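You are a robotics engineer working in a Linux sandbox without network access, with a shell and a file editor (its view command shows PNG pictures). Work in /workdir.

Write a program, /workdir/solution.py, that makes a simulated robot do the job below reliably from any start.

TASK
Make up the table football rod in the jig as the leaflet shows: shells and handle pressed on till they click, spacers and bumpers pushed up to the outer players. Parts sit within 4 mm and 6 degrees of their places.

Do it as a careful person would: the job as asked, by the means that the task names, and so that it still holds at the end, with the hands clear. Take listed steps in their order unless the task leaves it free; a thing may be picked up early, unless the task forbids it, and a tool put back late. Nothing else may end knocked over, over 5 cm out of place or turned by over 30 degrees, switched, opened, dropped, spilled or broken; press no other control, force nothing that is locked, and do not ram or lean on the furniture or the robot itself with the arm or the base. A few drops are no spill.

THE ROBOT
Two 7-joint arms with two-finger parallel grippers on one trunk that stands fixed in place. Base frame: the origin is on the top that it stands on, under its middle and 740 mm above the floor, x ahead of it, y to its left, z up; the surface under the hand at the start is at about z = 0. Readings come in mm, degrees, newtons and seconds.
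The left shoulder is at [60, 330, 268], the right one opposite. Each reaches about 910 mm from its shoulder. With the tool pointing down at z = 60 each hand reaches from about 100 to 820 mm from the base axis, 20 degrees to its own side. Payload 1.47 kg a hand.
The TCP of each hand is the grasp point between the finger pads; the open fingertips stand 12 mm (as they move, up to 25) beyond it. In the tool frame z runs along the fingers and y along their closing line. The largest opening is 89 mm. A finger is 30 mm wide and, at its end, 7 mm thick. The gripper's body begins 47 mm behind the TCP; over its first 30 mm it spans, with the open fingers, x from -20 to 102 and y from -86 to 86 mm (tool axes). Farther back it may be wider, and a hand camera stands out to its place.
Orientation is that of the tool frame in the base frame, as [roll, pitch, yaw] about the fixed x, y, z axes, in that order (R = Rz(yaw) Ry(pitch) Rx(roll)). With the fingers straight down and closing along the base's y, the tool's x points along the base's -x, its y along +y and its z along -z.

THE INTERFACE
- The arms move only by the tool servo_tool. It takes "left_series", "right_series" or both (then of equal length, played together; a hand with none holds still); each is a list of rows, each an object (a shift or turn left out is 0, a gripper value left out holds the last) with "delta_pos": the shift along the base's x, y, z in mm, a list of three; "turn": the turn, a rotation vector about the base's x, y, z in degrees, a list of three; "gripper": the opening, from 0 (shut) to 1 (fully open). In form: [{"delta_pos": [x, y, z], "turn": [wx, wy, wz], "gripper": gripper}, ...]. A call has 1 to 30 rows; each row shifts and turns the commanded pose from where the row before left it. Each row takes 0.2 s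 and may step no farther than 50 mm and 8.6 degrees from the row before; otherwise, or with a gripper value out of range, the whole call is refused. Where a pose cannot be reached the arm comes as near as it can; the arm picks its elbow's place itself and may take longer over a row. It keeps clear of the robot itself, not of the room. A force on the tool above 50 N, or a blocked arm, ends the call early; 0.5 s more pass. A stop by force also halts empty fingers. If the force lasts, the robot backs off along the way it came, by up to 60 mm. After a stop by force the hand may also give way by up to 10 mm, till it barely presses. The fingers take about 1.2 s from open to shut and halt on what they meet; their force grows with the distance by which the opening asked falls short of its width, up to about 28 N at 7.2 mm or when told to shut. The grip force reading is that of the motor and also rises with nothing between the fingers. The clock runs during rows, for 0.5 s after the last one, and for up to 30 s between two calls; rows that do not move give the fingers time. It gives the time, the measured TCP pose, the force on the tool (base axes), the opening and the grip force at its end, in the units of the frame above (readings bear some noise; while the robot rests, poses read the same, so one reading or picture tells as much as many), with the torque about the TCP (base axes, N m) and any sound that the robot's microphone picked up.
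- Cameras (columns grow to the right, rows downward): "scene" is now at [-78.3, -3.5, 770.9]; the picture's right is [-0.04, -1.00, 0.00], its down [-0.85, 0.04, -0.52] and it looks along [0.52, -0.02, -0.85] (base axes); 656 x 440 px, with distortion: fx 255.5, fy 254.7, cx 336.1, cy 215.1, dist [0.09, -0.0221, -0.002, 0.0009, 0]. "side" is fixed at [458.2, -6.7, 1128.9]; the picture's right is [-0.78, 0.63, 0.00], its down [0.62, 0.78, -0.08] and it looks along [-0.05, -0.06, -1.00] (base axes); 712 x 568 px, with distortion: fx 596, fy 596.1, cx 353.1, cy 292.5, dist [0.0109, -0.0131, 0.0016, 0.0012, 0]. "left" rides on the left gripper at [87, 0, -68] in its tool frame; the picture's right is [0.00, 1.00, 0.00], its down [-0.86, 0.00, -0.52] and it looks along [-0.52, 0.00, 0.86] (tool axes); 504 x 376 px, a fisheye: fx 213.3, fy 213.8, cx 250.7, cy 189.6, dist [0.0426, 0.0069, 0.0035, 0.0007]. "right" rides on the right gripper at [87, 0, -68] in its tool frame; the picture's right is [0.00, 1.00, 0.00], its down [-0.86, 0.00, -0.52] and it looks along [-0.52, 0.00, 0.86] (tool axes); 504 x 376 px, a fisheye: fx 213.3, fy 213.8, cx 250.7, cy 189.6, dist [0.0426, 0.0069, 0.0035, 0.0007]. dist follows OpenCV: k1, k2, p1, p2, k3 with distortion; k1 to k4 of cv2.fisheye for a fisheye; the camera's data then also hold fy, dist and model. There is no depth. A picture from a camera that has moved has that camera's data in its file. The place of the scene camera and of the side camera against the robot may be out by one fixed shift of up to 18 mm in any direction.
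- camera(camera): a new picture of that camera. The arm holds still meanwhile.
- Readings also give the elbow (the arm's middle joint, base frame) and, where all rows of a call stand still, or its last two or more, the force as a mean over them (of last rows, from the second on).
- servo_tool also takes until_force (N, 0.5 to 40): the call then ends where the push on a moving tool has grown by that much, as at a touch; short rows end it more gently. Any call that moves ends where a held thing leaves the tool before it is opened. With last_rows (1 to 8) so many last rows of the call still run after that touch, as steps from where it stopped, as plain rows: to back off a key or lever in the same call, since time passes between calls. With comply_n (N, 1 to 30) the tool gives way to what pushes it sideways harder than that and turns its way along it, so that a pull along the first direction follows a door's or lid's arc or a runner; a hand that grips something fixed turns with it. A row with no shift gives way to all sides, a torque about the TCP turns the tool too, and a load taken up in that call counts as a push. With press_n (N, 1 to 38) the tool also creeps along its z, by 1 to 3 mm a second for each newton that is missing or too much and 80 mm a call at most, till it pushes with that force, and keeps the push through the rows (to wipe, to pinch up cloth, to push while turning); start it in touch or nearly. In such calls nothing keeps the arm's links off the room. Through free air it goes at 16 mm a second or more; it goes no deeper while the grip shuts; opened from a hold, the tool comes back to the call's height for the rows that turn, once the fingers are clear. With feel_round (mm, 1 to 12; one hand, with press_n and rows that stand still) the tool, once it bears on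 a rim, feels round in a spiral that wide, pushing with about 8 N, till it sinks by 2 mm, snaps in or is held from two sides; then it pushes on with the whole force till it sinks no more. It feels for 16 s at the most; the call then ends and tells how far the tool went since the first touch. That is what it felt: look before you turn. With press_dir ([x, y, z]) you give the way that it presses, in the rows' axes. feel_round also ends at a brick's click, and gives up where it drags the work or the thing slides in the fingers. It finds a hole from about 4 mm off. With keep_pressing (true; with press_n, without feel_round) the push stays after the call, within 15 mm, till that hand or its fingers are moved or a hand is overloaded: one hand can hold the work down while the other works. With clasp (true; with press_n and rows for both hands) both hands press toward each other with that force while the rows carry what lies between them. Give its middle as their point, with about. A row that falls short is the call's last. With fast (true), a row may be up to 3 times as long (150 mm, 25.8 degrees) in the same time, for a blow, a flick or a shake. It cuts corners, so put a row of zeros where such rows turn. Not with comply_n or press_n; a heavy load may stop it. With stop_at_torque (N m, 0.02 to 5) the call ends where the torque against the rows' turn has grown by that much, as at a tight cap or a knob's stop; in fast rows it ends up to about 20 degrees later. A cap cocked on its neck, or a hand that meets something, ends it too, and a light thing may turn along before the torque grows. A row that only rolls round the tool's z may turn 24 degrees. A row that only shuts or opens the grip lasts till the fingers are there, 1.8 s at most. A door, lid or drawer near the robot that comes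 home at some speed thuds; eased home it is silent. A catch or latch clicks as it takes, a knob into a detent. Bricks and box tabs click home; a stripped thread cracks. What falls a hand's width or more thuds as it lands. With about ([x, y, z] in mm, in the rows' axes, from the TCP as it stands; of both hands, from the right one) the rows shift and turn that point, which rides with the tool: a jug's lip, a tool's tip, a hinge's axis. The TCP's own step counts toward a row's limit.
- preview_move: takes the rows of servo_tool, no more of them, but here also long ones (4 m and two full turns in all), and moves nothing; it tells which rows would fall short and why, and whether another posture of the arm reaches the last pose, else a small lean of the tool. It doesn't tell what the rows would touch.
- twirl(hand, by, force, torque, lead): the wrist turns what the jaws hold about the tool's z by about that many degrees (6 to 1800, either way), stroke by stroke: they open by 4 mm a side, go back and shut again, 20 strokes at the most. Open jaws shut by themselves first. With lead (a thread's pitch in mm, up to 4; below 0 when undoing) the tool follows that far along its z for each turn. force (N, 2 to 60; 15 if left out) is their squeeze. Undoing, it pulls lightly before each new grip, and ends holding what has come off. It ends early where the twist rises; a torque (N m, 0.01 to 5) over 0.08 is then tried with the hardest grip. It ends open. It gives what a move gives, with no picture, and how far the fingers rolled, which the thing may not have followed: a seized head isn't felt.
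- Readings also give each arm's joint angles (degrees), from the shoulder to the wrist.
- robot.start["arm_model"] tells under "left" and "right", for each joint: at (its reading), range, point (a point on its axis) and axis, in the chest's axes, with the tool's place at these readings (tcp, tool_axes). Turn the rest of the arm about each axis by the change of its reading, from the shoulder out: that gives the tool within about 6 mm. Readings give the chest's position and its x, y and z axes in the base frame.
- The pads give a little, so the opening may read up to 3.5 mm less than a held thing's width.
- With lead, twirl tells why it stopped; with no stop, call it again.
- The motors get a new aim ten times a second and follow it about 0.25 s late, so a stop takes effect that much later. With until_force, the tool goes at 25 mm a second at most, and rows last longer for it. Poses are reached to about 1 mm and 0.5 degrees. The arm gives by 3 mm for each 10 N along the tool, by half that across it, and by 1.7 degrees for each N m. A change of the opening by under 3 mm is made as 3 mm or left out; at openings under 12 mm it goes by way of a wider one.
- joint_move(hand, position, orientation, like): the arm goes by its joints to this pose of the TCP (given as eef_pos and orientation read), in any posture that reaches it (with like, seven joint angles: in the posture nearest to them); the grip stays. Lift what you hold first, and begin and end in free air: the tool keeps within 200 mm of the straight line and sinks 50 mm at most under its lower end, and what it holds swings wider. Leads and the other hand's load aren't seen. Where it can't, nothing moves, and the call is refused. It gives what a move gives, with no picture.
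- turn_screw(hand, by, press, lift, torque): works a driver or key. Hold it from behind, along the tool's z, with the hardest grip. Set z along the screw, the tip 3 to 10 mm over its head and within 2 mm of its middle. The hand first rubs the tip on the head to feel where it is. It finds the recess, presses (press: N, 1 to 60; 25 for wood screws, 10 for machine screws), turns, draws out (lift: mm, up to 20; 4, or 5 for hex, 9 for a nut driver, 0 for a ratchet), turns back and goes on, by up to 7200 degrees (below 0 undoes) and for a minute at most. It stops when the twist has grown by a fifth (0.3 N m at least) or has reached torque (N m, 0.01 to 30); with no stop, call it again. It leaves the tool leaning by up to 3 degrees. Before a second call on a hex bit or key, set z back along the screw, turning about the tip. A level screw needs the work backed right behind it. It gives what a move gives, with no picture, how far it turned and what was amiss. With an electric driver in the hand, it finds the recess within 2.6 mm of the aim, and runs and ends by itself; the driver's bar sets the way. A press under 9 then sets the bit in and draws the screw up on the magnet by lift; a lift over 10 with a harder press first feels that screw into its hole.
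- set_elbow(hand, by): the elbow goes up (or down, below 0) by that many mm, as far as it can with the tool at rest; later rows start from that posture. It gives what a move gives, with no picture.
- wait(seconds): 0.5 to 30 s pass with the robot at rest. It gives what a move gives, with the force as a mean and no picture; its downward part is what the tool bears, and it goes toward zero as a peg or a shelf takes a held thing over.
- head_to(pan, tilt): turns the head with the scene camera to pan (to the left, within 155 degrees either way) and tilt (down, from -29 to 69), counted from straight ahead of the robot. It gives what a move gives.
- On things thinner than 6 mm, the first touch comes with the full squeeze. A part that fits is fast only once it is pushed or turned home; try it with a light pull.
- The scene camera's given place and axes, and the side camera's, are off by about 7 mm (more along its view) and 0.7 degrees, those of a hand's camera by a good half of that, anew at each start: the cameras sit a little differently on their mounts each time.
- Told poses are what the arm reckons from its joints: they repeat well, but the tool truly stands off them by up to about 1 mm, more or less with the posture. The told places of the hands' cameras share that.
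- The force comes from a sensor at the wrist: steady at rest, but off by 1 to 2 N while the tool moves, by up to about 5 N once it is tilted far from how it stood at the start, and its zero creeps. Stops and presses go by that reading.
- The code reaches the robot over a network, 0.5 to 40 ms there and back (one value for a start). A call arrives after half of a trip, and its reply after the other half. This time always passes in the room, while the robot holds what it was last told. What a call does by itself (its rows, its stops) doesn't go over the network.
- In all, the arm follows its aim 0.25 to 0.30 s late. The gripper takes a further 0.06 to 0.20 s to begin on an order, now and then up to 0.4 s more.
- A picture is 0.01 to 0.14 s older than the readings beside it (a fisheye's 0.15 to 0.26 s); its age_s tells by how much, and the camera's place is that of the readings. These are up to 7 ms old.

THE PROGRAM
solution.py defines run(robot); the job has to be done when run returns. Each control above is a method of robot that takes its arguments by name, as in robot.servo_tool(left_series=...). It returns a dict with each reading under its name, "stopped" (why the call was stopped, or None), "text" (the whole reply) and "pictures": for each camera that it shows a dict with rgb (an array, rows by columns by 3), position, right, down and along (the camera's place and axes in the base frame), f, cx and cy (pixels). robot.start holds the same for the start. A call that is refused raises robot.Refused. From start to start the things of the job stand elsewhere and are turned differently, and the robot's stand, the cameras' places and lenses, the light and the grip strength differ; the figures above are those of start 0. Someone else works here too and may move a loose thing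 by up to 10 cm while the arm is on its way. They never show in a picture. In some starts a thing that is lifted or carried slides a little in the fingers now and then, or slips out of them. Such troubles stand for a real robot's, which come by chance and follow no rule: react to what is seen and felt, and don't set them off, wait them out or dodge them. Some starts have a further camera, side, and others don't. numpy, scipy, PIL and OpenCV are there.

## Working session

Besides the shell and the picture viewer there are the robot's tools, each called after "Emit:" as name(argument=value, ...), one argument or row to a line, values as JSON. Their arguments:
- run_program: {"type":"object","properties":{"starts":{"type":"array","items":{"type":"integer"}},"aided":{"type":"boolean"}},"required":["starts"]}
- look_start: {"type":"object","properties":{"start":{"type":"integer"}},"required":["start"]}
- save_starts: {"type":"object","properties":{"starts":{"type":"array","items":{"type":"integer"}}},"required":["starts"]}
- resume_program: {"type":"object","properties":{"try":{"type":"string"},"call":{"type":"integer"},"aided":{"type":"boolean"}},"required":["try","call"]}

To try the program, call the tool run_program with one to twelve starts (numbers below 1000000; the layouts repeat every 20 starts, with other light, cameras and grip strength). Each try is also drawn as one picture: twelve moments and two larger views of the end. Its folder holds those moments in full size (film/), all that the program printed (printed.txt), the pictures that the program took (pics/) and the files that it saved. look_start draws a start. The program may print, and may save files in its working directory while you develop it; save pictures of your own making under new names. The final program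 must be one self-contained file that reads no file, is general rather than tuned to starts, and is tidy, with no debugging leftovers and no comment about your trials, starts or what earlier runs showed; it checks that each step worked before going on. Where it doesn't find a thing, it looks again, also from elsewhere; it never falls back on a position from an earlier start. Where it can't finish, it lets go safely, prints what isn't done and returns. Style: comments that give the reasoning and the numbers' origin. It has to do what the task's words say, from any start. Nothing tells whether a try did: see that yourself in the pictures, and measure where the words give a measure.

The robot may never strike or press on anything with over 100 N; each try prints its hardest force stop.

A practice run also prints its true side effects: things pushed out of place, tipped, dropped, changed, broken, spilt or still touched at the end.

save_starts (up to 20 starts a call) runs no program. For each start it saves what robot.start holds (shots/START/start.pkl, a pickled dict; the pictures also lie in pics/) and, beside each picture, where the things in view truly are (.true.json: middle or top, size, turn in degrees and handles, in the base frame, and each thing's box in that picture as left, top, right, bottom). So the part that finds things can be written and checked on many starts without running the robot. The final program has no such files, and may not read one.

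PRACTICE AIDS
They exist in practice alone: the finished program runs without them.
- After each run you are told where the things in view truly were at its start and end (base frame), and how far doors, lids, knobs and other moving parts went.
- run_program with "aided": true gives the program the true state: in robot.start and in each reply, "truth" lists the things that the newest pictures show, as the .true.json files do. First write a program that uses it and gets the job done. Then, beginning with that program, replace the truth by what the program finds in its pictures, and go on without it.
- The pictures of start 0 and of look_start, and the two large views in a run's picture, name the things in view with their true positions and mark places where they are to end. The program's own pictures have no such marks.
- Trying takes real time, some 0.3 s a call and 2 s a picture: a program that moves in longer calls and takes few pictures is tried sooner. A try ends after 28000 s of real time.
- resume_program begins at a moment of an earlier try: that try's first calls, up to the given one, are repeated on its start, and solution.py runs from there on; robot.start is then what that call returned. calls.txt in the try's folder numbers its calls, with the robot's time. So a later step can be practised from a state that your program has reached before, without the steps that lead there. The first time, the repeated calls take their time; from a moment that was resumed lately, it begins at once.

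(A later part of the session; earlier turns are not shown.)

```bash
cd /workdir; cat src/a_head.py src/b_shapes.py src/c_vision.py
```

```text
"""Make up the table football rod in its jig.

The leaflet's order: three back shells into the nests (heads away from the robot), the rod into
their grooves (collars astride the middle player, long end to the right), three front shells
pressed on, two spacers, two bumpers, the handle.

Everything is found with the two hand cameras, whose mounts are first calibrated on the jig's
screws. Lengths are in mm, angles in degrees, forces in N; a pose is a 4 x 4 matrix.
"""
from collections import namedtuple
from copy import copy
from functools import cached_property, lru_cache
from itertools import islice, product

import cv2
import numpy as np
from scipy.optimize import least_squares, linear_sum_assignment
from scipy.spatial.transform import Rotation

X, Y, Z = np.eye(3)
norm, inv = np.linalg.norm, np.linalg.inv


class Trouble(Exception):
    """A step went otherwise than planned; it may be tried again after a new look."""


# ------------------------------------------------------------------------------------ poses

def shift(v):
    pose = np.eye(4)
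    pose[:3, 3] = v
    return pose


def turn(v):
    pose = np.eye(4)
    pose[:3, :3] = cv2.Rodrigues(np.radians(np.asarray(v, float)))[0]
    return pose


def place(pose):
    return pose[:3, 3]


def carry(pose, points):
    """Points given in the pose's own frame, in the frame around it."""
    return np.asarray(points, float) @ pose[:3, :3].T + pose[:3, 3]


def turn_between(a, b):
    """The rotation vector, in base axes, that takes pose a to pose b."""
    return Rotation.from_matrix(b[:3, :3] @ a[:3, :3].T).as_rotvec(degrees=True)


def near(a, b, mm, degrees):
    return norm(place(a) - place(b)) <= mm and norm(turn_between(a, b)) <= degrees


def unit(v):
    return v / (norm(v, axis=-1, keepdims=True) + 1e-12)


def bearing(v):
    return np.degrees(np.arctan2(v[1], v[0]))


def angle(a, b):
    return np.degrees(np.arccos(np.clip(unit(a) @ unit(b), -1, 1)))


def wrap(a):
    return (a + 180) % 360 - 180


def flat(x, y, z, yaw):
    return shift([x, y, z]) @ turn(yaw * Z)


def tool_pose(at, twist, pitch=0):
    """Fingers down at a point, the camera's side toward the bearing `twist`.

    A positive pitch swings the fingertips toward the camera's side.
    """
    return shift(at) @ turn(twist * Z) @ turn(180 * X) @ turn(pitch * Y)


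# ----------------------------------------------------------------------------------- shapes
# The parts' dimensions are measured in rectified close-up pictures and by the jaws' opening.

COLOURS = ["green", "blue", "red", "tan", "brown", "brass", "white", "black"]

Solid = namedtuple("Solid", "colour middle half axis")      # a box, or a cylinder about axis


def span(extent):
    """An extent is (from, to), or one number that stands for as much to either side."""
    return (-extent, extent) if np.isscalar(extent) else extent


def box(colour, x, y, z):
    ends = np.array([span(x), span(y), span(z)], float)
    return Solid(colour, ends.mean(1), abs(ends[:, 1] - ends[:, 0]) / 2, None)


def drum(colour, middle, axis, diameter, length):
    half = np.full(3, diameter / 2)
    half[axis] = length / 2
    return Solid(colour, np.array(middle, float), half, axis)


def lattice(extents, pitch, most=99):
    steps = [np.linspace(a, b, min(most, int(np.ceil(abs(b - a) / pitch)) + 1)) for a, b in extents]
    return np.stack(np.meshgrid(*steps, indexing="ij"), -1).reshape(-1, len(extents))


def skin(solids, pitch):
    """Points spread over the solids' surfaces."""
    clouds = []
    for solid in solids:
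        points = lattice([span(h) for h in solid.half], pitch)
        points = points[(abs(points) > solid.half - 1e-6).any(1)]
        if solid.axis is not None:
            across = np.arange(3) != solid.axis
            over = np.maximum(1, norm(points[:, across], axis=1) / solid.half[across][0])
            points[:, across] /= over[:, None]
        clouds.append(points + solid.middle)
    return np.vstack(clouds)


def distance(solids, points):
    """How far each point is from the nearest solid; below zero inside it."""
    least = np.full(len(points), np.inf)
    for solid in solids:
        off = abs(points - solid.middle)
        out = off - solid.half
        if solid.axis is not None:
            across = np.arange(3) != solid.axis
            out = np.c_[out[:, solid.axis], norm(off[:, across], axis=1) - solid.half[across][0]]
        least = np.minimum(least, norm(np.maximum(out, 0), axis=1) + np.minimum(out.max(1), 0))
    return least


def cast(solids, eye, rays):
    """For each ray, the index of the first solid that it meets (-1 for none) and how far."""
    depths = []
    rays = np.where(abs(rays) < 1e-9, 1e-9, rays)
    for solid in solids:
        start = eye - solid.middle
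        a, b = (-solid.half - start) / rays, (solid.half - start) / rays
        enter, leave = np.minimum(a, b).max(-1), np.maximum(a, b).min(-1)
        if solid.axis is not None:
            across = np.arange(3) != solid.axis
            s, r = start[across], rays[..., across]
            square = (r * r).sum(-1)
            nearest = -(r @ s) / square
            chord = nearest ** 2 - (s @ s - solid.half[across][0] ** 2) / square
            chord = np.sqrt(np.maximum(chord, 0))
            enter, leave = np.maximum(enter, nearest - chord), np.minimum(leave, nearest + chord)
        depths.append(np.where((enter < leave) & (enter > 0), enter, np.inf))
    depth = np.min(depths, 0)
    return np.where(np.isfinite(depth), np.argmin(depths, 0), -1), depth


def outline(solid, eye):
    """Points, about 2 mm apart, on a solid's edges and silhouette, and the lines' directions."""
    axes, lines, points, directions = np.eye(3), [], [], []
    if solid.axis is None:
        for i, s, t in product(range(3), (-1, 1), (-1, 1)):
            lines.append((i, (s * axes[i - 1] + t * axes[i - 2]) * solid.half))
    else:
        i, radius = solid.axis, solid.half[solid.axis - 1]
        to_eye = (eye - solid.middle) * (1 - axes[i])
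        cosine = min(1, radius / (norm(to_eye) + 1e-9))
        aside = np.cross(axes[i], unit(to_eye)) * np.sqrt(1 - cosine ** 2)
        a = np.linspace(0, 2 * np.pi, int(np.pi * radius), endpoint=False)[:, None]
        spokes = np.cos(a) * axes[i - 1] + np.sin(a) * axes[i - 2]
        for s in (-1, 1):
            lines.append((i, radius * (cosine * unit(to_eye) + s * aside)))
            points.append(radius * spokes + s * solid.half[i] * axes[i])
            directions.append(np.cross(axes[i], spokes))
    for i, offset in lines:
        along = lattice([span(max(0, solid.half[i] - 1.5))], 2, 20)     # corners are rounded
        points.append(offset + along * axes[i])
        directions.append(np.tile(axes[i], (len(along), 1)))
    return np.vstack(points) + solid.middle, np.vstack(directions)


def patch(colour, x, y, z, mirrored=False, pitch=5):
    """A level rectangle where a colour is to be seen or, with 'no ' before its name, not."""
    points = lattice([span(x), span(y), (z, z)], pitch, 6)
    return colour, np.vstack([points, points * [1, -1, 1]]) if mirrored else points


class Model:
    """A kind of thing: its solids, and the patches of colour by which it is found."""

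    def __init__(self, name, solids, patches=()):
        self.name, self.solids = name, solids
        corners = [s.middle + side * s.half for s in solids for side in (-1, 1)]
        self.half = np.ptp(corners, axis=0) / 2
        self.middle = np.min(corners, axis=0) + self.half
        if patches:
            self.probes = np.vstack([points for _, points in patches])
            counts = [len(points) for _, points in patches]
            self.colour = np.repeat([COLOURS.index(c.split()[-1]) for c, _ in patches], counts)
            self.absent = np.repeat([c.startswith("no ") for c, _ in patches], counts)
            self.weight = np.repeat(1 / np.array(counts), counts) / len(counts)

    @cached_property
    def skin(self):
        return skin(self.solids, 6)


Thing = namedtuple("Thing", "model pose")

# A shell's x runs from foot to head; z = 0 is its underside as it goes into the jig.
SHELL_THICK = 14
SHELL_BODY = [box("black", (-56.6, -43.4), 11.6, (0, 14)), box("white", (-23, -3), 12.8, (0, 14))]
SHELL_LOOK = [
    patch("blue", (0, 12), 12, 14), patch("blue", (28, 31), 12, 14),
    patch("white", (-20, -6), 9, 14), patch("blue", (-39, -27), 5, 12),
    patch("tan", (39, 52), 6, 14), patch("black", (-54, -47), 8, 14),
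    patch("no blue", (-40, 30), (22, 22), 7, True)]
BACK = Model("back shell", SHELL_BODY + [
    box("blue", (-44, -23), 8, (4, 14)), box("blue", (-3, 8), 15.8, (0, 14)),
    box("blue", (8, 22), 15.8, (0, 7.5)), box("blue", (22, 34), 15.8, (0, 14)),
    drum("tan", [45.5, 0, 7], 2, 23, 14),
    drum("white", [45.5, 0, 16.5], 2, 6, 5), drum("white", [-13, 0, 16.5], 2, 6, 5)], SHELL_LOOK)
FRONT = Model("front shell", SHELL_BODY + [
    box("blue", (-44, -23), 8, (0, 10)), box("blue", (-3, 34), 15.8, (0, 14)),
    drum("tan", [45.5, 0, 6], 2, 23, 12), drum("tan", [45.5, 0, 13], 2, 18, 2),
    box("white", (17, 25), 14, (13, 14.3))], SHELL_LOOK)

# The rod's x runs toward its short end, from midway between the collars.
ROD_SHORT, ROD_LONG = 235, 300
ROD = Model("rod", [
    drum(None, [(ROD_SHORT - ROD_LONG) / 2, 0, 0], 0, 14, ROD_SHORT + ROD_LONG),
    drum("brass", [-22, 0, 0], 0, 22, 7.6), drum("brass", [22, 0, 0], 0, 22, 7.6)], [
    patch("brass", (-23, -21), 7, 6), patch("brass", (21, 23), 7, 6),
    patch("no brass", (-12, 12), 5, 4),
    patch("no brass", (-23, 23), (15, 15), 0, True),
    patch("white", (35, 225), 2, 4), patch("white", (-290, -35), 2, 4),
    patch("no green", (130, 228), 3, 0), patch("no green", (-293, -195), 3, 0),
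    patch("green", (180, 240), (13, 13), 0, True), patch("green", (-305, -200), (13, 13), 0, True)])


def sleeve(name, colour, diameter, length):
    """A part that goes on the rod; its x is the way it is pushed on."""
    r, h = diameter / 2, length / 2
    return Model(name, [drum(colour, [0, 0, 0], 0, diameter, length)], [
        patch(colour, h - 3, (0.6 * r, 0.75 * r), 0.6 * r),
        patch(colour, h - 3, (-0.75 * r, -0.6 * r), 0.6 * r),
        patch(colour, h - 3, 0.3 * r, r), patch("no " + colour, h, (r + 3, r + 5), 0, True),
        patch("no " + colour, (h + 4, h + 7), (8, r - 2), 0.5 * r, True),
        patch("no " + colour, (-h - 7, -h - 4), (8, r - 2), 0.5 * r, True)])


SPACER = sleeve("spacer", "white", 25, 12)
BUMPER = sleeve("bumper", "black", 30, 26)
HANDLE = sleeve("handle", "red", 34, 95)
SHELLS, RINGS, SLEEVES = (BACK, FRONT), (SPACER, BUMPER), (SPACER, BUMPER, HANDLE)

# The jig's x points away from the robot, from the middle of the middle nest.
NESTS = (-150, 0, 150)
NEST_FLOOR, NEST_WALL = 24, 32
ROD_SEAT = flat(15, 0, NEST_FLOOR + SHELL_THICK, 90)
PLAYER_SIDE = 150 + 16                  # the outer players' outer faces
SCREWS = np.array([[x, y, 13.2] for x in (-55, 55) for y in (-75, 75)])
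JIG = Model("jig", [box(None, 70, 175, (0, 12))] + [
    box(None, x, (n - 20.5, n + 20.5), (12, top)) for n in NESTS
    for x, top in ((66, NEST_FLOOR), ((36, 66), NEST_WALL), ((-66, -36), NEST_WALL))], [
    patch("tan", 62, (30, 120), 12, True, 25), patch("brown", 60, 15, 26, False, 15),
    patch("brown", 60, (135, 165), 26, True, 15), patch("green", 60, (182, 186), 10, True, 25),
    patch("no tan", (78, 80), 160, 12), patch("green", (-80, -78), 160, 12)])

# The things that are only to be kept clear of have their length along y, like the jig.
GROOVE_FLOOR = 10
BATTEN = Model("batten", [box(None, 22, 190, (0, 12))], [
    patch("brown", (13, 19), (55, 185), 12, True), patch("brown", (-19, -13), (55, 185), 12, True),
    patch("green", (27, 27), (20, 185), 8, True), patch("green", (-27, -27), (20, 185), 8, True),
    patch("green", 16, (196, 200), 8, True), patch("no white", 3, (60, 90), 12, True)])
REST = Model("rod rest", [box(None, 20, 150, (0, 11)), box(None, 20, (128, 150), (0, 31)),
                          box(None, 20, (-150, -128), (0, 31))], [
    patch("brown", (13, 17), (20, 146), 10, True), patch("brown", (-17, -13), (20, 146), 10, True),
    patch("green", (25, 25), (20, 146), 6, True), patch("green", (-25, -25), (20, 146), 6, True),
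    patch("green", 17, (158, 175), 10, True)])
# The leaflet is an A3 sheet that leans back by 28 degrees from its foot, which is at x = 0.
LEAFLET_RISE = np.tan(np.radians(62))
LEAFLET = Model("leaflet", [
    box(None, (z / LEAFLET_RISE, 193), 210, (z, z + 12)) for z in range(0, 264, 12)], [
    patch("white", (3, 3), (20, 200), 3 * LEAFLET_RISE, True),
    patch("no white", (-8, -4), (20, 200), 0, True),
    patch("white", (25, 25), (20, 200), 25 * LEAFLET_RISE, True),
    patch("white", (12, 12), (195, 205), 12 * LEAFLET_RISE, True),
    patch("green", (12, 12), (217, 227), 12 * LEAFLET_RISE, True)])

# The jig is screwed down, so the top's edges, and the walls behind two of them, are in its frame.
TOP = [box(None, (-325, 522), (-672, 595), 1000)]
WALLS = Model("walls", [box(None, (522, 700), 850, (0, 900)), box(None, 700, (-850, -672), (0, 900))])

# The robot's own feet: the two arms' columns and the camera pole with its plate.
STAND = Model("stand", [
    drum(None, [60, y, height / 2], 2, diameter, height) for y in (-330, 330)
    for diameter, height in ((128, 14), (100, 320))] + [
    drum(None, [0, 0, 40], 2, 92, 80), box(None, (-40, 68), 27, (80, 104)),
    box(None, 20, 20, (0, 700))])


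# ------------------------------------------------------------------------------------- hand

FULLY_OPEN = 89
FINGER_HALF = 15
# The hand camera in the tool frame, as its pictures' data give it.
CAMERA = shift([86.6, 0, -67.9]) @ turn([-24.39, -24.39, 87.55])


def tip_length(opening):
    """How far the fingertips stand beyond the TCP (measured by touching the table)."""
    return np.interp(opening, [0, 16, 32, 45, 60, 89], [24.5, 25.2, 25, 23.5, 21, 12.5])


def fingers(opening):
    """The fingers in the tool frame: 7 mm thick over the last 10 mm, 14 mm above."""
    gap, tip = opening / 2, tip_length(opening)
    return [box(None, FINGER_HALF + wider, (s * gap, s * (gap + thick)), (tip - a, tip - b))
            for s in (-1, 1) for wider, thick, a, b in ((0, 7, 0, 10), (1, 14, 10, 45))]


def palm(opening):
    """The knuckles and the palm in the tool frame."""
    gap, tip = opening / 2, tip_length(opening)
    return [box(None, 22, 56, (-80, -46)), box(None, 36, 54, (-175, -80))] + [
        box(None, 12, (s * gap, s * (gap + out)), (tip - a, tip - b))
        for s in (-1, 1) for out, a, b in ((26, 45, 58), (52 - opening / 9, 58, 90))]


HAND_FITTINGS = [box(None, (76, 110), 16, (-100, -62)), box(None, (36, 76), 8, (-125, -88)),
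                 box(None, (-60, -30), 18, (-122, -78))]        # camera, its bracket, plug


# ----------------------------------------------------------------------------------- seeing

def ramp(value, zero, one):
    return np.clip((value - zero) / (one - zero), 0, 1)


def sample(image, uv):
    uv = uv.astype(np.float32)
    return cv2.remap(image, uv[..., 0], uv[..., 1], cv2.INTER_LINEAR)


class View:
    """A hand camera's picture: its geometry, and how much each pixel is of each colour."""

    def __init__(self, picture, tool, opening, mount):
        self.tool, self.opening = tool, opening
        self.focal = np.array([picture["f"], picture["fy"]])
        self.centre = np.array([picture["cx"], picture["cy"]])
        self.lens = np.r_[np.array(picture["dist"])[::-1], 1]
        self.read_colours(picture["rgb"].astype(np.float32) + 4)
        self.set_mount(mount)
        self.mask_hand()

    def read_colours(self, rgb):
        """The green top is the reference for both the colour cast and the local brightness."""
        r, g, b = cv2.GaussianBlur(rgb, (0, 0), 1).transpose(2, 0, 1)
        top = (g * g > 1.3 * r * b) & (g > 0.98 * r) & (g > b) & (g > 25)
        seen = np.median(rgb[top], 0) if top.sum() > 500 else np.array([84, 102, 74])
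        self.rgb = rgb * np.float32([0.82, 1, 0.72] / seen)
        self.tone = np.sqrt(cv2.GaussianBlur(self.rgb, (0, 0), 0.6))
        hue, sat, value = cv2.cvtColor(self.tone ** 2, cv2.COLOR_RGB2HSV).transpose(2, 0, 1)

        def spread(image):
            return cv2.blur(cv2.blur(image.astype(np.float32), (101, 101)), (101, 101)) + 0.02

        def about(middle, width):
            return ramp(abs(wrap(hue - middle)), width + 6, width)

        value = value * spread(top) / spread(top * value)
        warm = about(26, 22)
        self.colours = np.stack([
            about(99, 28) * ramp(sat, 0.1, 0.17),
            about(222, 22) * ramp(sat, 0.3, 0.45),
            about(0, 9) * ramp(sat, 0.42, 0.55),
            warm * ramp(sat, 0.2, 0.3) * ramp(value, 0.9, 1.3),
            warm * ramp(sat, 0.12, 0.2) * ramp(value, 1.5, 1.15),
            about(40, 8) * ramp(sat, 0.42, 0.6),
            ramp(sat, 0.24, 0.15) * ramp(value, 0.6, 1.1),
            ramp(sat, 0.5, 0.3) * ramp(value, 0.55, 0.3)], -1)

    def set_mount(self, mount):
        """The mount's error is a shift and a turn in the camera's own axes."""
        self.camera = self.tool @ CAMERA @ shift(mount[:3]) @ turn(mount[3:])
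        self.eye = place(self.camera)

    def mask_hand(self):
        """Mark the pixels that show neither the hand itself nor the rim round the fisheye."""
        rows, columns = self.rgb.shape[:2]
        uv = np.stack(np.meshgrid(np.arange(0.5, columns, 2), np.arange(0.5, rows, 2)), -1)
        hit, _ = cast(fingers(self.opening) + palm(self.opening),
                      carry(inv(self.tool), self.eye), self.rays(uv) @ self.tool[:3, :3])
        clear = (hit < 0) & (norm(uv - self.centre, axis=-1) < 0.49 * columns)
        self.clear = cv2.resize(clear.astype(np.float32), (columns, rows))
        self.clear[[0, -1]] = self.clear[:, [0, -1]] = 0
        self.well_clear = cv2.erode(self.clear, np.ones((9, 9)))

    def project(self, points):
        q = (points - self.eye) @ self.camera[:3, :3]
        aside = np.hypot(q[..., 0], q[..., 1]) + 1e-9
        theta = np.arctan2(aside, q[..., 2])
        scale = theta * np.polyval(self.lens, theta ** 2) / aside
        return q[..., :2] * scale[..., None] * self.focal + self.centre

    def rays(self, uv):
        m = (uv - self.centre) / self.focal
        theta = bent = norm(m, axis=-1, keepdims=True) + 1e-9
        for _ in range(8):
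            theta = bent / np.polyval(self.lens, theta ** 2)
        return np.concatenate([m / bent * np.sin(theta), np.cos(theta)], -1) @ self.camera[:3, :3].T


def colours_at(views, points):
    """How much each point is of each colour. Steep views count most: less hides from them."""
    total = np.full(points.shape[:-1] + (len(COLOURS),), 0.3e-6, np.float32)
    weights = np.full(points.shape[:-1], 1e-6, np.float32)
    for view in views:
        limit = np.array(view.clear.shape[::-1]) - 1
        u, v = np.moveaxis(np.clip(np.rint(view.project(points)), 0, limit).astype(int), -1, 0)
        weight = view.well_clear[v, u] * unit(view.eye - points)[..., 2].astype(np.float32) ** 12
        total += weight[..., None] * view.colours[v, u]
        weights += weight
    return total / weights[..., None]


LIKE_ENOUGH = 0.68      # the real things score 0.8 and more


def likeness(model, poses, views):
    """For each pose, the share (0 to 1) of the model's patches that look as they should."""
    seen = colours_at(views, np.array([carry(pose, model.probes) for pose in poses]))
    seen = seen[:, np.arange(len(model.probes)), model.colour]
    return np.where(model.absent, 1 - seen, seen) @ model.weight


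def polish(model, pose, views, scatter, rounds=8):
    """The likeliest pose nearby, by narrowing a cloud of trial poses onto its best members."""
    noise = np.random.default_rng(0).normal(size=(rounds, 64, 6))
    mean, scatter = np.zeros(6), np.array(scatter, float)
    for draws in noise:
        trials = mean + scatter * draws
        scores = likeness(model, [pose @ shift(t[:3]) @ turn(t[3:]) for t in trials], views)
        best = trials[np.argsort(-scores)[:12]]
        mean, scatter = best.mean(0), 0.4 * scatter + 0.6 * best.std(0)
    pose = pose @ shift(mean[:3]) @ turn(mean[3:])
    return pose, likeness(model, [pose], views)[0]


def shell_kind(pose, views):
    """A front shell has a white stripe where a back shell has its groove."""
    _, stripe = patch("white", (20, 22), 10, SHELL_THICK)
    white = colours_at(views, carry(pose, stripe))[:, COLOURS.index("white")]
    return FRONT if white.mean() > 0.3 else BACK


class Survey:
    """Pictures of the whole top, searched for a model by sliding its patches over a plan view."""

    CELL = 2.5
    AREA = ((-40, 760), (-860, 860))        # what the arms can reach, and a rim

    def __init__(self, views):
        self.views, self.plans = views, {}
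        axes = [np.arange(a, b, self.CELL) for a, b in self.AREA]
        self.ground = np.stack(np.meshgrid(*axes, [0], indexing="ij"), -1)[:, :, 0]

    def distance(self, solids, pose):
        """How far each cell is from solids, at the height of their origin."""
        points = carry(inv(pose), self.ground + (pose[2, 3] + 1) * Z)
        return distance(solids, points.reshape(-1, 3)).reshape(points.shape[:2])

    def find(self, model, z, yaws, most, where=True):
        """Up to so many poses, the best first, with their origins at height z in given cells."""
        level = 14 if z + model.probes[:, 2].mean() < 20 else 30
        if level not in self.plans:
            self.plans[level] = np.moveaxis(colours_at(self.views, self.ground + level * Z), -1, 0)
        rim = int(norm(model.probes[:, :2], axis=1).max() / self.CELL) + 1
        plan = np.pad(self.plans[level], ((0, 0), (rim, rim), (rim, rim)), constant_values=0.3)
        rows, columns = self.ground.shape[:2]
        weights = np.float32(np.where(model.absent, -model.weight, model.weight))
        best, best_yaw = np.full((rows, columns), -1.0), np.zeros((rows, columns))
        for yaw in yaws:
            cells = np.rint(carry(turn(yaw * Z), model.probes) / self.CELL).astype(int) + rim
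            score = np.zeros((rows, columns), np.float32)
            for (i, j, _), colour, weight in zip(cells, model.colour, weights):
                score += weight * plan[colour, i:i + rows, j:j + columns]
            best_yaw[score > best] = yaw
            best = np.maximum(best, score)
        best, found = np.where(where, best, -1), []
        while len(found) < most + 2 and best.max() > 0:
            cell = np.unravel_index(best.argmax(), best.shape)
            pose = shift(self.ground[cell] + z * Z) @ turn(best_yaw[cell] * Z)
            found.append(polish(model, pose, self.views, [3, 3, 0, 0, 0, (yaws[1] - yaws[0]) / 2]))
            best[self.distance(model.solids, pose) < 12] = -1
        found.sort(key=lambda hit: -hit[1])
        self.last = found
        return [pose for pose, score in found[:most] if score > LIKE_ENOUGH]


def find_edges(model, pose, view, reach):
    """Match the model's visible colour borders to the picture, within `reach` pixels.

    Returns the model's points, the pixels found, the borders' normals and a weight for each.
    """
    eye = carry(inv(pose), view.eye)
    colour = np.array([COLOURS.index(s.colour) if s.colour else -1 for s in model.solids] + [-1])
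    lines = [outline(solid, eye) for solid in model.solids]
    owner = np.repeat(np.arange(len(lines)), [len(points) for points, _ in lines])
    points, directions = (np.vstack(column) for column in zip(*lines))
    uv = view.project(carry(pose, points))
    normal = unit(view.project(carry(pose, points + 0.3 * directions)) - uv)[:, ::-1] * [1, -1]
    (behind, depth_behind), (ahead, depth_ahead) = (
        cast(model.solids, eye, view.rays(uv + s * normal) @ pose[:3, :3]) for s in (-0.4, 0.4))
    swap = ahead == owner
    normal[swap] *= -1
    keep = ((swap | (behind == owner)) & (colour[behind] != colour[ahead]) & (colour[owner] >= 0)
            & (abs(np.where(swap, depth_ahead, depth_behind) - norm(points - eye, axis=1)) < 6))
    for s in (-2.5, 2.5):
        keep &= sample(view.clear, (uv + s * normal)[None])[0] > 0.9
    points, uv, normal, own = points[keep], uv[keep], normal[keep], colour[owner[keep]]
    if not len(points):
        return points, uv, normal, np.zeros(0)

    # The border is the steepest step that has the solid's colour inside it and another outside.
    offsets = np.arange(-reach - 2, reach + 2.1, 0.25)
    across = uv[:, None] + offsets[:, None] * normal[:, None]
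    tone, share = sample(view.tone, across), np.zeros(across.shape[:2])
    for c in set(own):
        share[own == c] = sample(np.ascontiguousarray(view.colours[..., c]), across[own == c])
    step = norm(tone[:, 11:-5] - tone[:, 5:-11], axis=-1)
    fitting = share[:, :-16] * (1 - share[:, 16:])
    offsets = offsets[8:-8]
    at = (step * (0.1 + ramp(fitting, 0, 0.4)) * (1 - 0.4 * (offsets / reach) ** 2)).argmax(1)
    each = np.arange(len(points))
    weight = ramp(fitting[each, at], 0.05, 0.3) * ramp(step[each, at], 0.03, 0.1)
    return points, uv + offsets[at, None] * normal, normal, weight * (abs(offsets[at]) < reach)


def fit(model, pose, views, doubt, reaches=(8, 5, 3, 3)):
    """Fit a model's edges. `doubt` is how far each shift and turn, in its own axes, may be off.

    Returns the pose and the share of the edges that were then found where they belong.
    """
    def moved(x):
        return pose @ shift((x * doubt)[:3]) @ turn((x * doubt)[3:])

    def misses(x):
        at = moved(x)
        return np.concatenate([((view.project(carry(at, points)) - uv) * normal).sum(1)
                               for view, (points, uv, normal, _) in zip(views, edges)])

    x = np.zeros(6)
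    for reach in reaches:
        edges = [find_edges(model, moved(x), view, reach) for view in views]
        weight = np.concatenate([e[3] for e in edges])
        if weight.sum() < 6:
            return pose, 0.0
        for _ in range(5):
            miss = misses(x)
            slope = np.array([misses(x + 0.01 * e) - miss for e in np.eye(6)]) / 0.01
            trust = weight / (1 + (4 * miss / reach) ** 2)      # Cauchy: strays count little
            x = x - np.linalg.solve(slope * trust @ slope.T + np.eye(6), slope * trust @ miss + x)
    return moved(x), np.mean((weight > 0.3) & (abs(misses(x)) < 1.6))


def find_screw(view, at, reach):
    """The pixel of the screw head, a grey 8 mm disc on the orange board, near a point; or None."""
    cell, half = 0.25, 6.5
    steps = np.arange(-reach - half, reach + half + cell / 2, cell)
    grid = np.stack(np.meshgrid(steps, steps, [0], indexing="ij"), -1)[:, :, 0]
    uv = view.project(at + grid)
    rgb, clear = sample(view.rgb, uv), sample(view.clear, uv)
    n, middle = int(half / cell), len(steps) // 2
    disc = norm(grid[middle - n:middle + n + 1, middle - n:middle + n + 1], axis=-1) < 4
    grey = np.clip((rgb[..., 2] + 0.04) / (rgb[..., 0] + 0.04), 0, 0.9)
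    match = cv2.matchTemplate(grey, cv2.GaussianBlur(np.float32(disc), (0, 0), 2),
                              cv2.TM_CCOEFF_NORMED)
    match[cv2.erode(clear, np.ones((2 * n + 1, 2 * n + 1)))[n:-n, n:-n] < 0.9] = 0
    i, j = np.unravel_index(match.argmax(), match.shape)
    return uv[i + n, j + n] if match[i, j] > 0.78 else None


def calibrate(views, jig):
    """The camera's mount and the jig's pose that make all views agree on the jig's screws."""
    def pose_of(x):
        return jig @ flat(*x[6:])

    def misses(x):
        for view in views:
            view.set_mount(x[:6])
        screws = carry(pose_of(x), SCREWS)
        # The mount is good to about 4 mm and 0.4 degrees, a screw's pixel to about 0.3.
        prior = 0.3 * x / [4, 4, 5, 0.5, 0.5, 0.5, 20, 20, 0.7, 5]
        return np.concatenate([view.project(screws[i]) - uv for view, i, uv in seen] + [prior])

    x = np.zeros(10)
    for reach in (18, 4):
        seen = [(view, i, find_screw(view, screw, reach))
                for view in views for i, screw in enumerate(carry(pose_of(x), SCREWS))]
        seen = [s for s in seen if s[2] is not None]
        if len(seen) < 10:
            raise Trouble("too few of the jig's screws are to be seen")
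        for scale in (3, 0.5):
            x = least_squares(misses, x, loss="cauchy", f_scale=scale).x
        miss = np.median(abs(misses(x)[:-10]))
    if miss > 0.6:
        raise Trouble("the views of the jig's screws do not agree")
    return x[:6], pose_of(x)
```

```bash
cd /workdir; cat src/d_arm.py src/e_plan.py
```

```text
# ------------------------------------------------------------------------------------- arms

UPPER_ARM, FOREARM = 297.7, 351.2       # these five from the joints' points in arm_model
FOREARM_CRANK = 12.75                   # the forearm's axis against the line elbow to wrist
WRIST_BACK, WRIST_ASIDE = 246.8, 76     # the wrist joint, from the TCP


def lean_and_twist(pose):
    """Split a tool pose into a twist about the vertical and, after it, a lean."""
    lean = unit(np.cross(-Z, pose[:3, 2])) * angle(-Z, pose[:3, 2])
    return lean, bearing((turn(-lean) @ pose)[:3, 0])


Posture = namedtuple("Posture", "elbow wrist stretch bend roll")


class Arm:
    """One arm: its readings, the pose last commanded (aim), and ways to move it."""

    def __init__(self, robot, name):
        self.robot, self.name = robot, name
        self.side = 1 if name == "left" else -1
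        self.shoulder = np.array([60, 330 * self.side, 268.0])
        self.mount = np.zeros(6)
        self.jig = None             # where the jig is by this arm's own reckoning
        self.load = None            # what the jaws hold, with its pose in the tool frame
        self.snaps = 0              # how many have been heard while this arm moved
        self.note(robot.wait(seconds=0.5))
        self.aim = self.pose

    def note(self, reply):
        self.reply = reply
        self.pose = shift(reply[self.name + "_eef_pos"])
        self.pose[:3, :3] = Rotation.from_euler(
            "xyz", reply[self.name + "_orientation"], degrees=True).as_matrix()
        self.force = np.array(reply[self.name + "_force"])
        self.opening = reply[self.name + "_opening"]
        self.joints = reply[self.name + "_joint angles"]
        self.snaps += any(line.startswith("heard") and ("snap" in line or "click" in line)
                          for line in reply["text"].splitlines())

    def posture(self, pose):
        """The elbow-up posture for a tool pose; the wrist's place is found by iteration."""
        along = pose[:3, 2]
        flange = place(pose) - WRIST_BACK * along
        forearm = unit((flange - self.shoulder) * [1, 1, 0])
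        for _ in range(6):
            ahead = unit(forearm - (forearm @ along) * along)
            wrist = flange - WRIST_ASIDE * ahead
            span = wrist - self.shoulder
            stretch, out = norm(span), unit(span * [1, 1, 0])
            cosine = (stretch ** 2 + FOREARM ** 2 - UPPER_ARM ** 2) / (2 * stretch * FOREARM)
            slope = np.arcsin(span[2] / stretch) - np.arccos(np.clip(cosine, -1, 1))
            axis = slope - np.radians(FOREARM_CRANK)
            forearm = unit(forearm + 2 * (out * np.cos(axis) + Z * np.sin(axis)))
        elbow = wrist - FOREARM * (out * np.cos(slope) + Z * np.sin(slope))
        roll = bearing([pose[:3, 0] @ ahead, pose[:3, 1] @ ahead])
        return Posture(elbow, wrist, stretch, angle(forearm, along), roll)

    def strain(self, pose):
        """0 for an easy pose, more toward the ends of the joints, inf where it is out of reach."""
        p = self.posture(pose)
        if not (105 < p.stretch < 632 and 10 < p.bend < 150 and abs(p.roll) < 168):
            return np.inf
        folded = 100 * (p.stretch < 135)    # the elbow is at its end; only swinging it aside helps
        return folded + (max(0, 160 - p.stretch) + max(0, p.stretch - 590)
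                         + 2 * max(0, 20 - p.bend) + max(0, abs(p.roll) - 150)) / 2

    def play(self, rows, **options):
        """Run rows. Returns whether the touch asked for by until_force ended them."""
        for first in range(0, len(rows), 30):
            batch = rows[first:first + 30]
            self.note(self.robot.servo_tool(**{self.name + "_series": batch}, **options))
            for row in batch:
                at = place(self.aim) + row.get("delta_pos", 0)
                self.aim = turn(row.get("turn", [0, 0, 0])) @ self.aim
                self.aim[:3, 3] = at
            stopped = self.reply["stopped"]
            # After a stop or a row that fell short, the robot goes on from where the tool is.
            if stopped or "as far as the arm can" in self.reply["text"] or (
                    norm(self.force) < 5 and not near(self.aim, self.pose, 1.5, 0.8)):
                self.aim = self.pose
            if stopped and "as was asked" in stopped:
                return True
            if stopped:
                raise Trouble(stopped)
        return False

    def rows_through(self, poses, step, degrees=8.5):
        rows, last = [], self.aim
        for pose in poses:
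            way, swing = place(pose) - place(last), turn_between(last, pose)
            n = int(max(1, np.ceil(norm(way) / step), np.ceil(norm(swing) / degrees)))
            rows += [{"delta_pos": (way / n).tolist(), "turn": (swing / n).tolist()}] * n
            last = pose
        return rows

    def move(self, *poses, step=30):
        """Go through free air, straight from pose to pose."""
        self.play(self.rows_through(poses, step) + [{}])
        if not near(self.pose, poses[-1], 4, 2):
            raise Trouble(f"the {self.name} hand fell short of its aim")

    def feel(self, way, force, step=2):
        """Go along a vector till the push has grown by that force; returns whether it did."""
        return self.play(self.rows_through([shift(way) @ self.aim], step), until_force=force)

    def route(self, goal, height, bow):
        """Poses to a goal: up to that TCP height, across with a bow to one side, and down.

        The tool twists the way round that keeps the last joint within its range.
        """
        def coordinates(pose, roll):
            out = place(pose) - self.shoulder
            lean, twist = lean_and_twist(pose)
            twist = bearing(out) + roll + wrap(twist - bearing(out) - roll)
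            return np.r_[place(pose)[:2], max(pose[2, 3], height), twist, lean]

        start = coordinates(self.aim, self.side * self.joints[6])
        end = coordinates(goal, self.posture(goal).roll)
        change = end - start
        n = int(max(1, norm(change[:3]) / 35, norm(change[3:]) / 8)) + 1
        poses = []
        for share in np.linspace(0, 1, n + 1):
            c = start + share * change
            pose = (shift(c[:3] + np.sin(np.pi * share) * bow) @ turn(c[4:])
                    @ tool_pose([0, 0, 0], c[3]))
            # Nearer than this to the shoulder the elbow is folded up and swings aside.
            out = (place(pose) - WRIST_BACK * pose[:3, 2] - self.shoulder) * [1, 1, 0]
            detour = min(max(0, 225 - norm(out)), 30 * n * min(share, 1 - share))
            poses.append(shift(detour * unit(out)) @ pose)
        return poses + [goal]

    def reaches(self, poses):
        """Whether the robot says that it can follow these poses from where the tool is."""
        rows = self.rows_through(poses, np.inf, np.inf)
        return "short" not in self.robot.preview_move(**{self.name + "_series": rows})["text"]

    def raise_elbow(self):
        """Return to the elbow-up posture that the planning assumes; only high in free air."""
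        p = self.posture(self.pose)
        if norm(self.reply[self.name + "_elbow"] - p.elbow) < 50 or p.stretch < 135:
            return
        like = [-self.side * bearing(p.wrist - self.shoulder), self.joints[1], 0, self.joints[3], 0,
                p.bend, self.side * p.roll]
        try:
            self.note(self.robot.joint_move(
                hand=self.name, position=place(self.pose).tolist(),
                orientation=self.reply[self.name + "_orientation"], like=[float(a) for a in like]))
        except self.robot.Refused:
            self.note(self.robot.set_elbow(hand=self.name, by=200))
        self.aim = self.pose

    def grip(self, opening):
        self.play([{"gripper": opening / FULLY_OPEN}, {}, {}])

    def look(self):
        picture = self.robot.camera(camera=self.name)["pictures"][self.name]
        return View(picture, self.pose, self.opening, self.mount)


# --------------------------------------------------------------------------------- planning

Hold = namedtuple("Hold", "tool width final")       # the tool's pose in the part's frame
Plan = namedtuple("Plan", "cost arm part hold source target")
JAW_ROOM = 14                                       # the jaws open this much wider than a part
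DETOUR = 75                                         # the cost of putting a shell down to regrip it
TRAVEL_HEIGHT = 115                                 # a carried part then hangs above all but the leaflet


def holds_at(edge, low, high, width, final, leans):
    """Holds whose pads reach forward to x = edge and cover the part's side from low to high.

    The hand leans forward by each of the angles, with its camera ahead or behind.
    """
    holds = []
    for lean, twist in product(leans, (0, 180)):
        tool = turn(lean * Y) @ tool_pose(tip_length(width) * Z, twist)
        a = np.radians(lean)
        tip = [edge - FINGER_HALF * np.cos(a) - max(0, (high - low) * np.tan(a)), 0,
               low + FINGER_HALF * abs(np.sin(a))]
        holds.append(Hold(shift(tip) @ tool, width, final))
    return holds


def shell_holds(final):
    places = {"torso": (28, 31.6), "shorts": (-6, 25.6), "foot": (-30, 23.2)}
    return [hold for name, (edge, width) in places.items() for hold in holds_at(
        edge, 3, SHELL_THICK, width, name == final, (0, -12, 12, -24, 24, -34, 34))]


# A front shell goes in by its shorts, as the rod is in the fingers' way at the torso. The rod is
# held as near its middle as its collar allows. A ring's leading face stands out of the jaws.
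HOLDS = {BACK: shell_holds("torso"), FRONT: shell_holds("shorts"),
         ROD: holds_at(-31, -13, 0, 14, True, (0,)),
         SPACER: holds_at(3.5, -8.5, 0, 25, True, (0,)),
         BUMPER: holds_at(11, -11, 0, 30, True, (0,)),
         HANDLE: holds_at(15, -12, 0, 33, True, (0,))}


def alike(model, pose, flips=(0,)):
    """The poses of a part that come to the same thing: round parts may be spun about their axis."""
    spins = (0,) if model in SHELLS else (0, -15, 15, -30, 30, -45, 45)
    return [pose @ turn(flip * Z) @ turn(spin * X) for flip in flips for spin in spins]


@lru_cache
def hand_skin(opening):
    return np.vstack([skin(fingers(opening), 6), skin(palm(opening) + HAND_FITTINGS, 11)])


def gap(points, things, radius=0):
    """The least distance of balls from things; only counted up to 30 mm."""
    least = 30
    for model, pose in things:
        local = carry(inv(pose), points)
        local = local[(abs(local - model.middle) < model.half + radius + least).all(1)]
        if len(local):
            least = min(least, distance(model.solids, local).min() - radius)
    return least


def arm_gap(arm, tool, opening, things):
    """How clear the hand is, and the wrist and forearm: a chain of balls of 55 mm radius."""
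    p = arm.posture(tool)
    links = np.vstack([carry(tool, [-200 * Z, -260 * Z]), np.linspace(p.wrist, p.elbow, 6)])
    return min(gap(carry(tool, hand_skin(round(opening))), things),
               gap(links, [t for t in things if t.model in (LEAFLET, WALLS)], 55))


def stance_cost(arm, tool, width, things):
    """How awkward it is to come down to a tool pose with open jaws; inf if it can't be done."""
    cost = max(arm.strain(tool), arm.strain(shift(60 * Z) @ tool)) + angle(tool[:3, 2], -Z)
    if cost == np.inf:
        return cost
    opening = round(width + JAW_ROOM)
    tips = carry(tool, np.vstack([hand_skin(opening), hand_skin(round(width))]))
    if min(tips[:, 2].min(), gap(tips, things)) < 0.5:
        return np.inf
    # What lies under the fingertips may be near, since its height is known; all else may not.
    room = min(arm_gap(arm, shift(up * Z) @ tool, opening, things) for up in (12, 40))
    return np.inf if room < 1.5 else cost + max(0, 12 - room) ** 2 / 2


def way_out(arm, part, hold, things):
    """The level shift that brings a part out from under the rod; None if there is none."""
    body = carry(part.pose, part.model.skin)
    things = [t for t in things if t.model is ROD]
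    for length, heading in product(range(0, 200, 20), range(0, 360, 30)):
        way = carry(turn(heading * Z), length * X)
        if min(gap(body + way + up * Z, things) for up in (12, 24, 36)) > 7 and all(
                arm_gap(arm, shift(share * way) @ part.pose @ hold.tool, hold.width, things) > 4
                for share in np.linspace(0, 1, length // 7 + 1)
        ) and arm.strain(shift(way) @ part.pose @ hold.tool) < 30:
            return way
    return None


# What is searched for: how many there are, the height of their origins, the yaws tried.
STOCK = [(LEAFLET, 1, 0, (-30, 31, 2)), (BATTEN, 1, 0, (-30, 31, 2)), (REST, 1, 0, (-30, 31, 2)),
         (BACK, 6, 0, (0, 360, 10)), (ROD, 1, 30, (50, 131, 2)), (HANDLE, 1, 27, (0, 180, 10)),
         (BUMPER, 2, 25, (0, 180, 15)), (SPACER, 2, 22, (0, 180, 15))]


class Bench:
    """What stands on the top, and the ways among it."""

    def __init__(self):
        self.jig = None
        self.fixtures, self.loose, self.built = [], [], []
        self.survey = None

    def things(self, but=None):
        fixed = [Thing(STAND, np.eye(4))]
        if self.jig is not None:
            fixed += [Thing(JIG, self.jig), Thing(WALLS, self.jig)]
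        return [t for t in fixed + self.fixtures + self.built + self.loose if t is not but]

    def recognise(self, views):
        """Find all that lies about; the big things first, as they hide look-alikes of the small."""
        survey = Survey(views)
        cells = survey.distance(TOP, self.jig) < -20
        groove = np.zeros_like(cells)
        for model, pose in [Thing(STAND, np.eye(4))] + self.built:
            cells &= survey.distance(model.solids, pose) > 12
        self.fixtures, self.loose = [], []
        for model, count, z, yaws in STOCK:
            count -= sum(t.model in (SHELLS if model in SHELLS else [model]) for t in self.built)
            yaws = bearing(self.jig[:3, 0]) + np.arange(*yaws)
            # Round parts belong in the batten's groove; the rest is easily taken for the batten.
            areas = [groove, ~groove] if model in SLEEVES else [~groove if model is REST else True]
            for area in areas:
                for pose in survey.find(model, z, yaws, count, cells & area) if count else []:
                    count -= 1
                    apart = survey.distance(model.solids, pose)
                    if model is BATTEN:
                        groove = apart < 0
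                    elif model is not REST:
                        cells &= apart > 12
                    thing = Thing(shell_kind(pose, views) if model in SHELLS else model,
                                  self.lying(model, pose) if model in SLEEVES else pose)
                    (self.loose if model in HOLDS else self.fixtures).append(thing)

    def lying(self, model, pose):
        """A round part lies along the batten's groove if it is in it, else on the top."""
        x, y, yaw, floor = *pose[:2, 3], bearing(pose[:3, 0]), 0
        for batten in (thing.pose for thing in self.fixtures if thing.model is BATTEN):
            if (abs(carry(inv(batten), place(pose)))[:2] < BATTEN.half[:2]).all():
                yaw, floor = bearing(batten[:3, 1]), GROOVE_FLOOR
        return flat(x, y, floor + model.half[2], yaw)

    def route(self, arm, goal):
        """The straightest route that keeps the arm and its load 20 mm from everything."""
        things, load, routes = self.things(), arm.load, []
        for bow in (0, -60, 60, -120, -180):
            poses = arm.route(goal, TRAVEL_HEIGHT, bow * X)
            rooms = [arm_gap(arm, pose, arm.opening, things) for pose in poses[:-1]]
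            if load:
                rooms += [gap(carry(pose @ load.pose, load.model.skin), things) for pose in poses[:-1]]
            awkward = sum(min(100, arm.strain(pose)) for pose in poses)
            routes.append((10 * sum(max(0, 20 - r) ** 2 for r in rooms) + awkward + abs(bow), poses))
            if routes[-1][0] < 60:
                break
        return min(routes, key=lambda route: route[0])[1]

    def plans(self, arms, part, targets, run_in, final):
        """All ways to take a part and bring it to one of the targets, the easiest first."""
        things, plans = self.things(but=part), []
        nearly = shift(-11 * unit(run_in) * [1, 1, 0])      # at a ring's seat it is meant to be tight
        flips = (0, 180) if part.model in RINGS else (0,)
        for arm, hold in product(arms, HOLDS[part.model]):
            if final and not hold.final:
                continue

            def cost(pose):
                return stance_cost(arm, pose @ hold.tool, hold.width, things)

            sources = [(cost(pose), pose) for pose in alike(part.model, part.pose, flips)]
            sources = [(c, pose) for c, pose in sources if c < np.inf
                       and way_out(arm, Thing(part.model, pose), hold, things) is not None]
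            ends = [((cost(nearly @ pose) + cost(shift(-run_in) @ pose)) / 2, pose)
                    for target in targets for pose in alike(part.model, target) if sources]
            for (a, source), (b, target) in product(sources, ends):
                # Short ways, small turns and a wrist near its middle are preferred.
                effort = (norm(place(target) - place(source)) + norm(turn_between(source, target))
                          + abs(arm.posture(target @ hold.tool).roll)
                          + norm(place(source) - arm.shoulder)) / 40
                # So is a camera that goes ahead of a round part and sees where it is to go.
                effort += 10 * (part.model not in SHELLS and hold.tool[0, 0] < 0)
                if b < np.inf:
                    plans.append(Plan(a + b + effort, arm, part, hold, source, target))
        return sorted(plans, key=lambda plan: plan.cost)

    def allot(self, arms, steps):
        """Share like parts out among their seats. Returns for each step its part and the plans."""
        parts = [thing for thing in self.loose if thing.model is steps[0].model]
        table = [[self.plans(arms, part, [self.jig @ step.seat], self.jig[:3, :3] @ step.run_in, True)
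                  for part in parts] for step in steps[:len(parts)]]
        costs = [[min([DETOUR] + [plan.cost for plan in plans]) for plans in row] for row in table]
        pairs = zip(*linear_sum_assignment(costs)) if parts else []
        return [(steps[i], parts[j], table[i][j]) for i, j in pairs]

    def spots(self, arms, part, seat):
        """Free places on the top, the nearest first, from which a shell can go to its seat."""
        things = self.things(but=part)
        ends = [(stance_cost(arm, seat @ hold.tool, hold.width, things), arm, hold)
                for arm, hold in product(arms, HOLDS[part.model]) if hold.final]
        ends = [end for end in ends if end[0] < min(cost for cost, _, _ in ends) + 10]
        things.append(Thing(ROD, self.jig @ ROD_SEAT))
        points = lattice([(190, 560), span(620), (0, 0)], 35)
        points = points[distance(TOP, carry(inv(self.jig), points)) < -100]
        detour = norm(points - place(part.pose), axis=1) + norm(points - place(seat), axis=1) / 2
        for point, yaw in product(points[detour.argsort()], (0, -45, 45, -90, 90)):
            spot = flat(*point, yaw)
            if gap(carry(spot, part.model.skin), things) > 25 and any(
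                    stance_cost(arm, spot @ hold.tool, hold.width, things) < cost + 3
                    for cost, arm, hold in ends):
                yield spot
```

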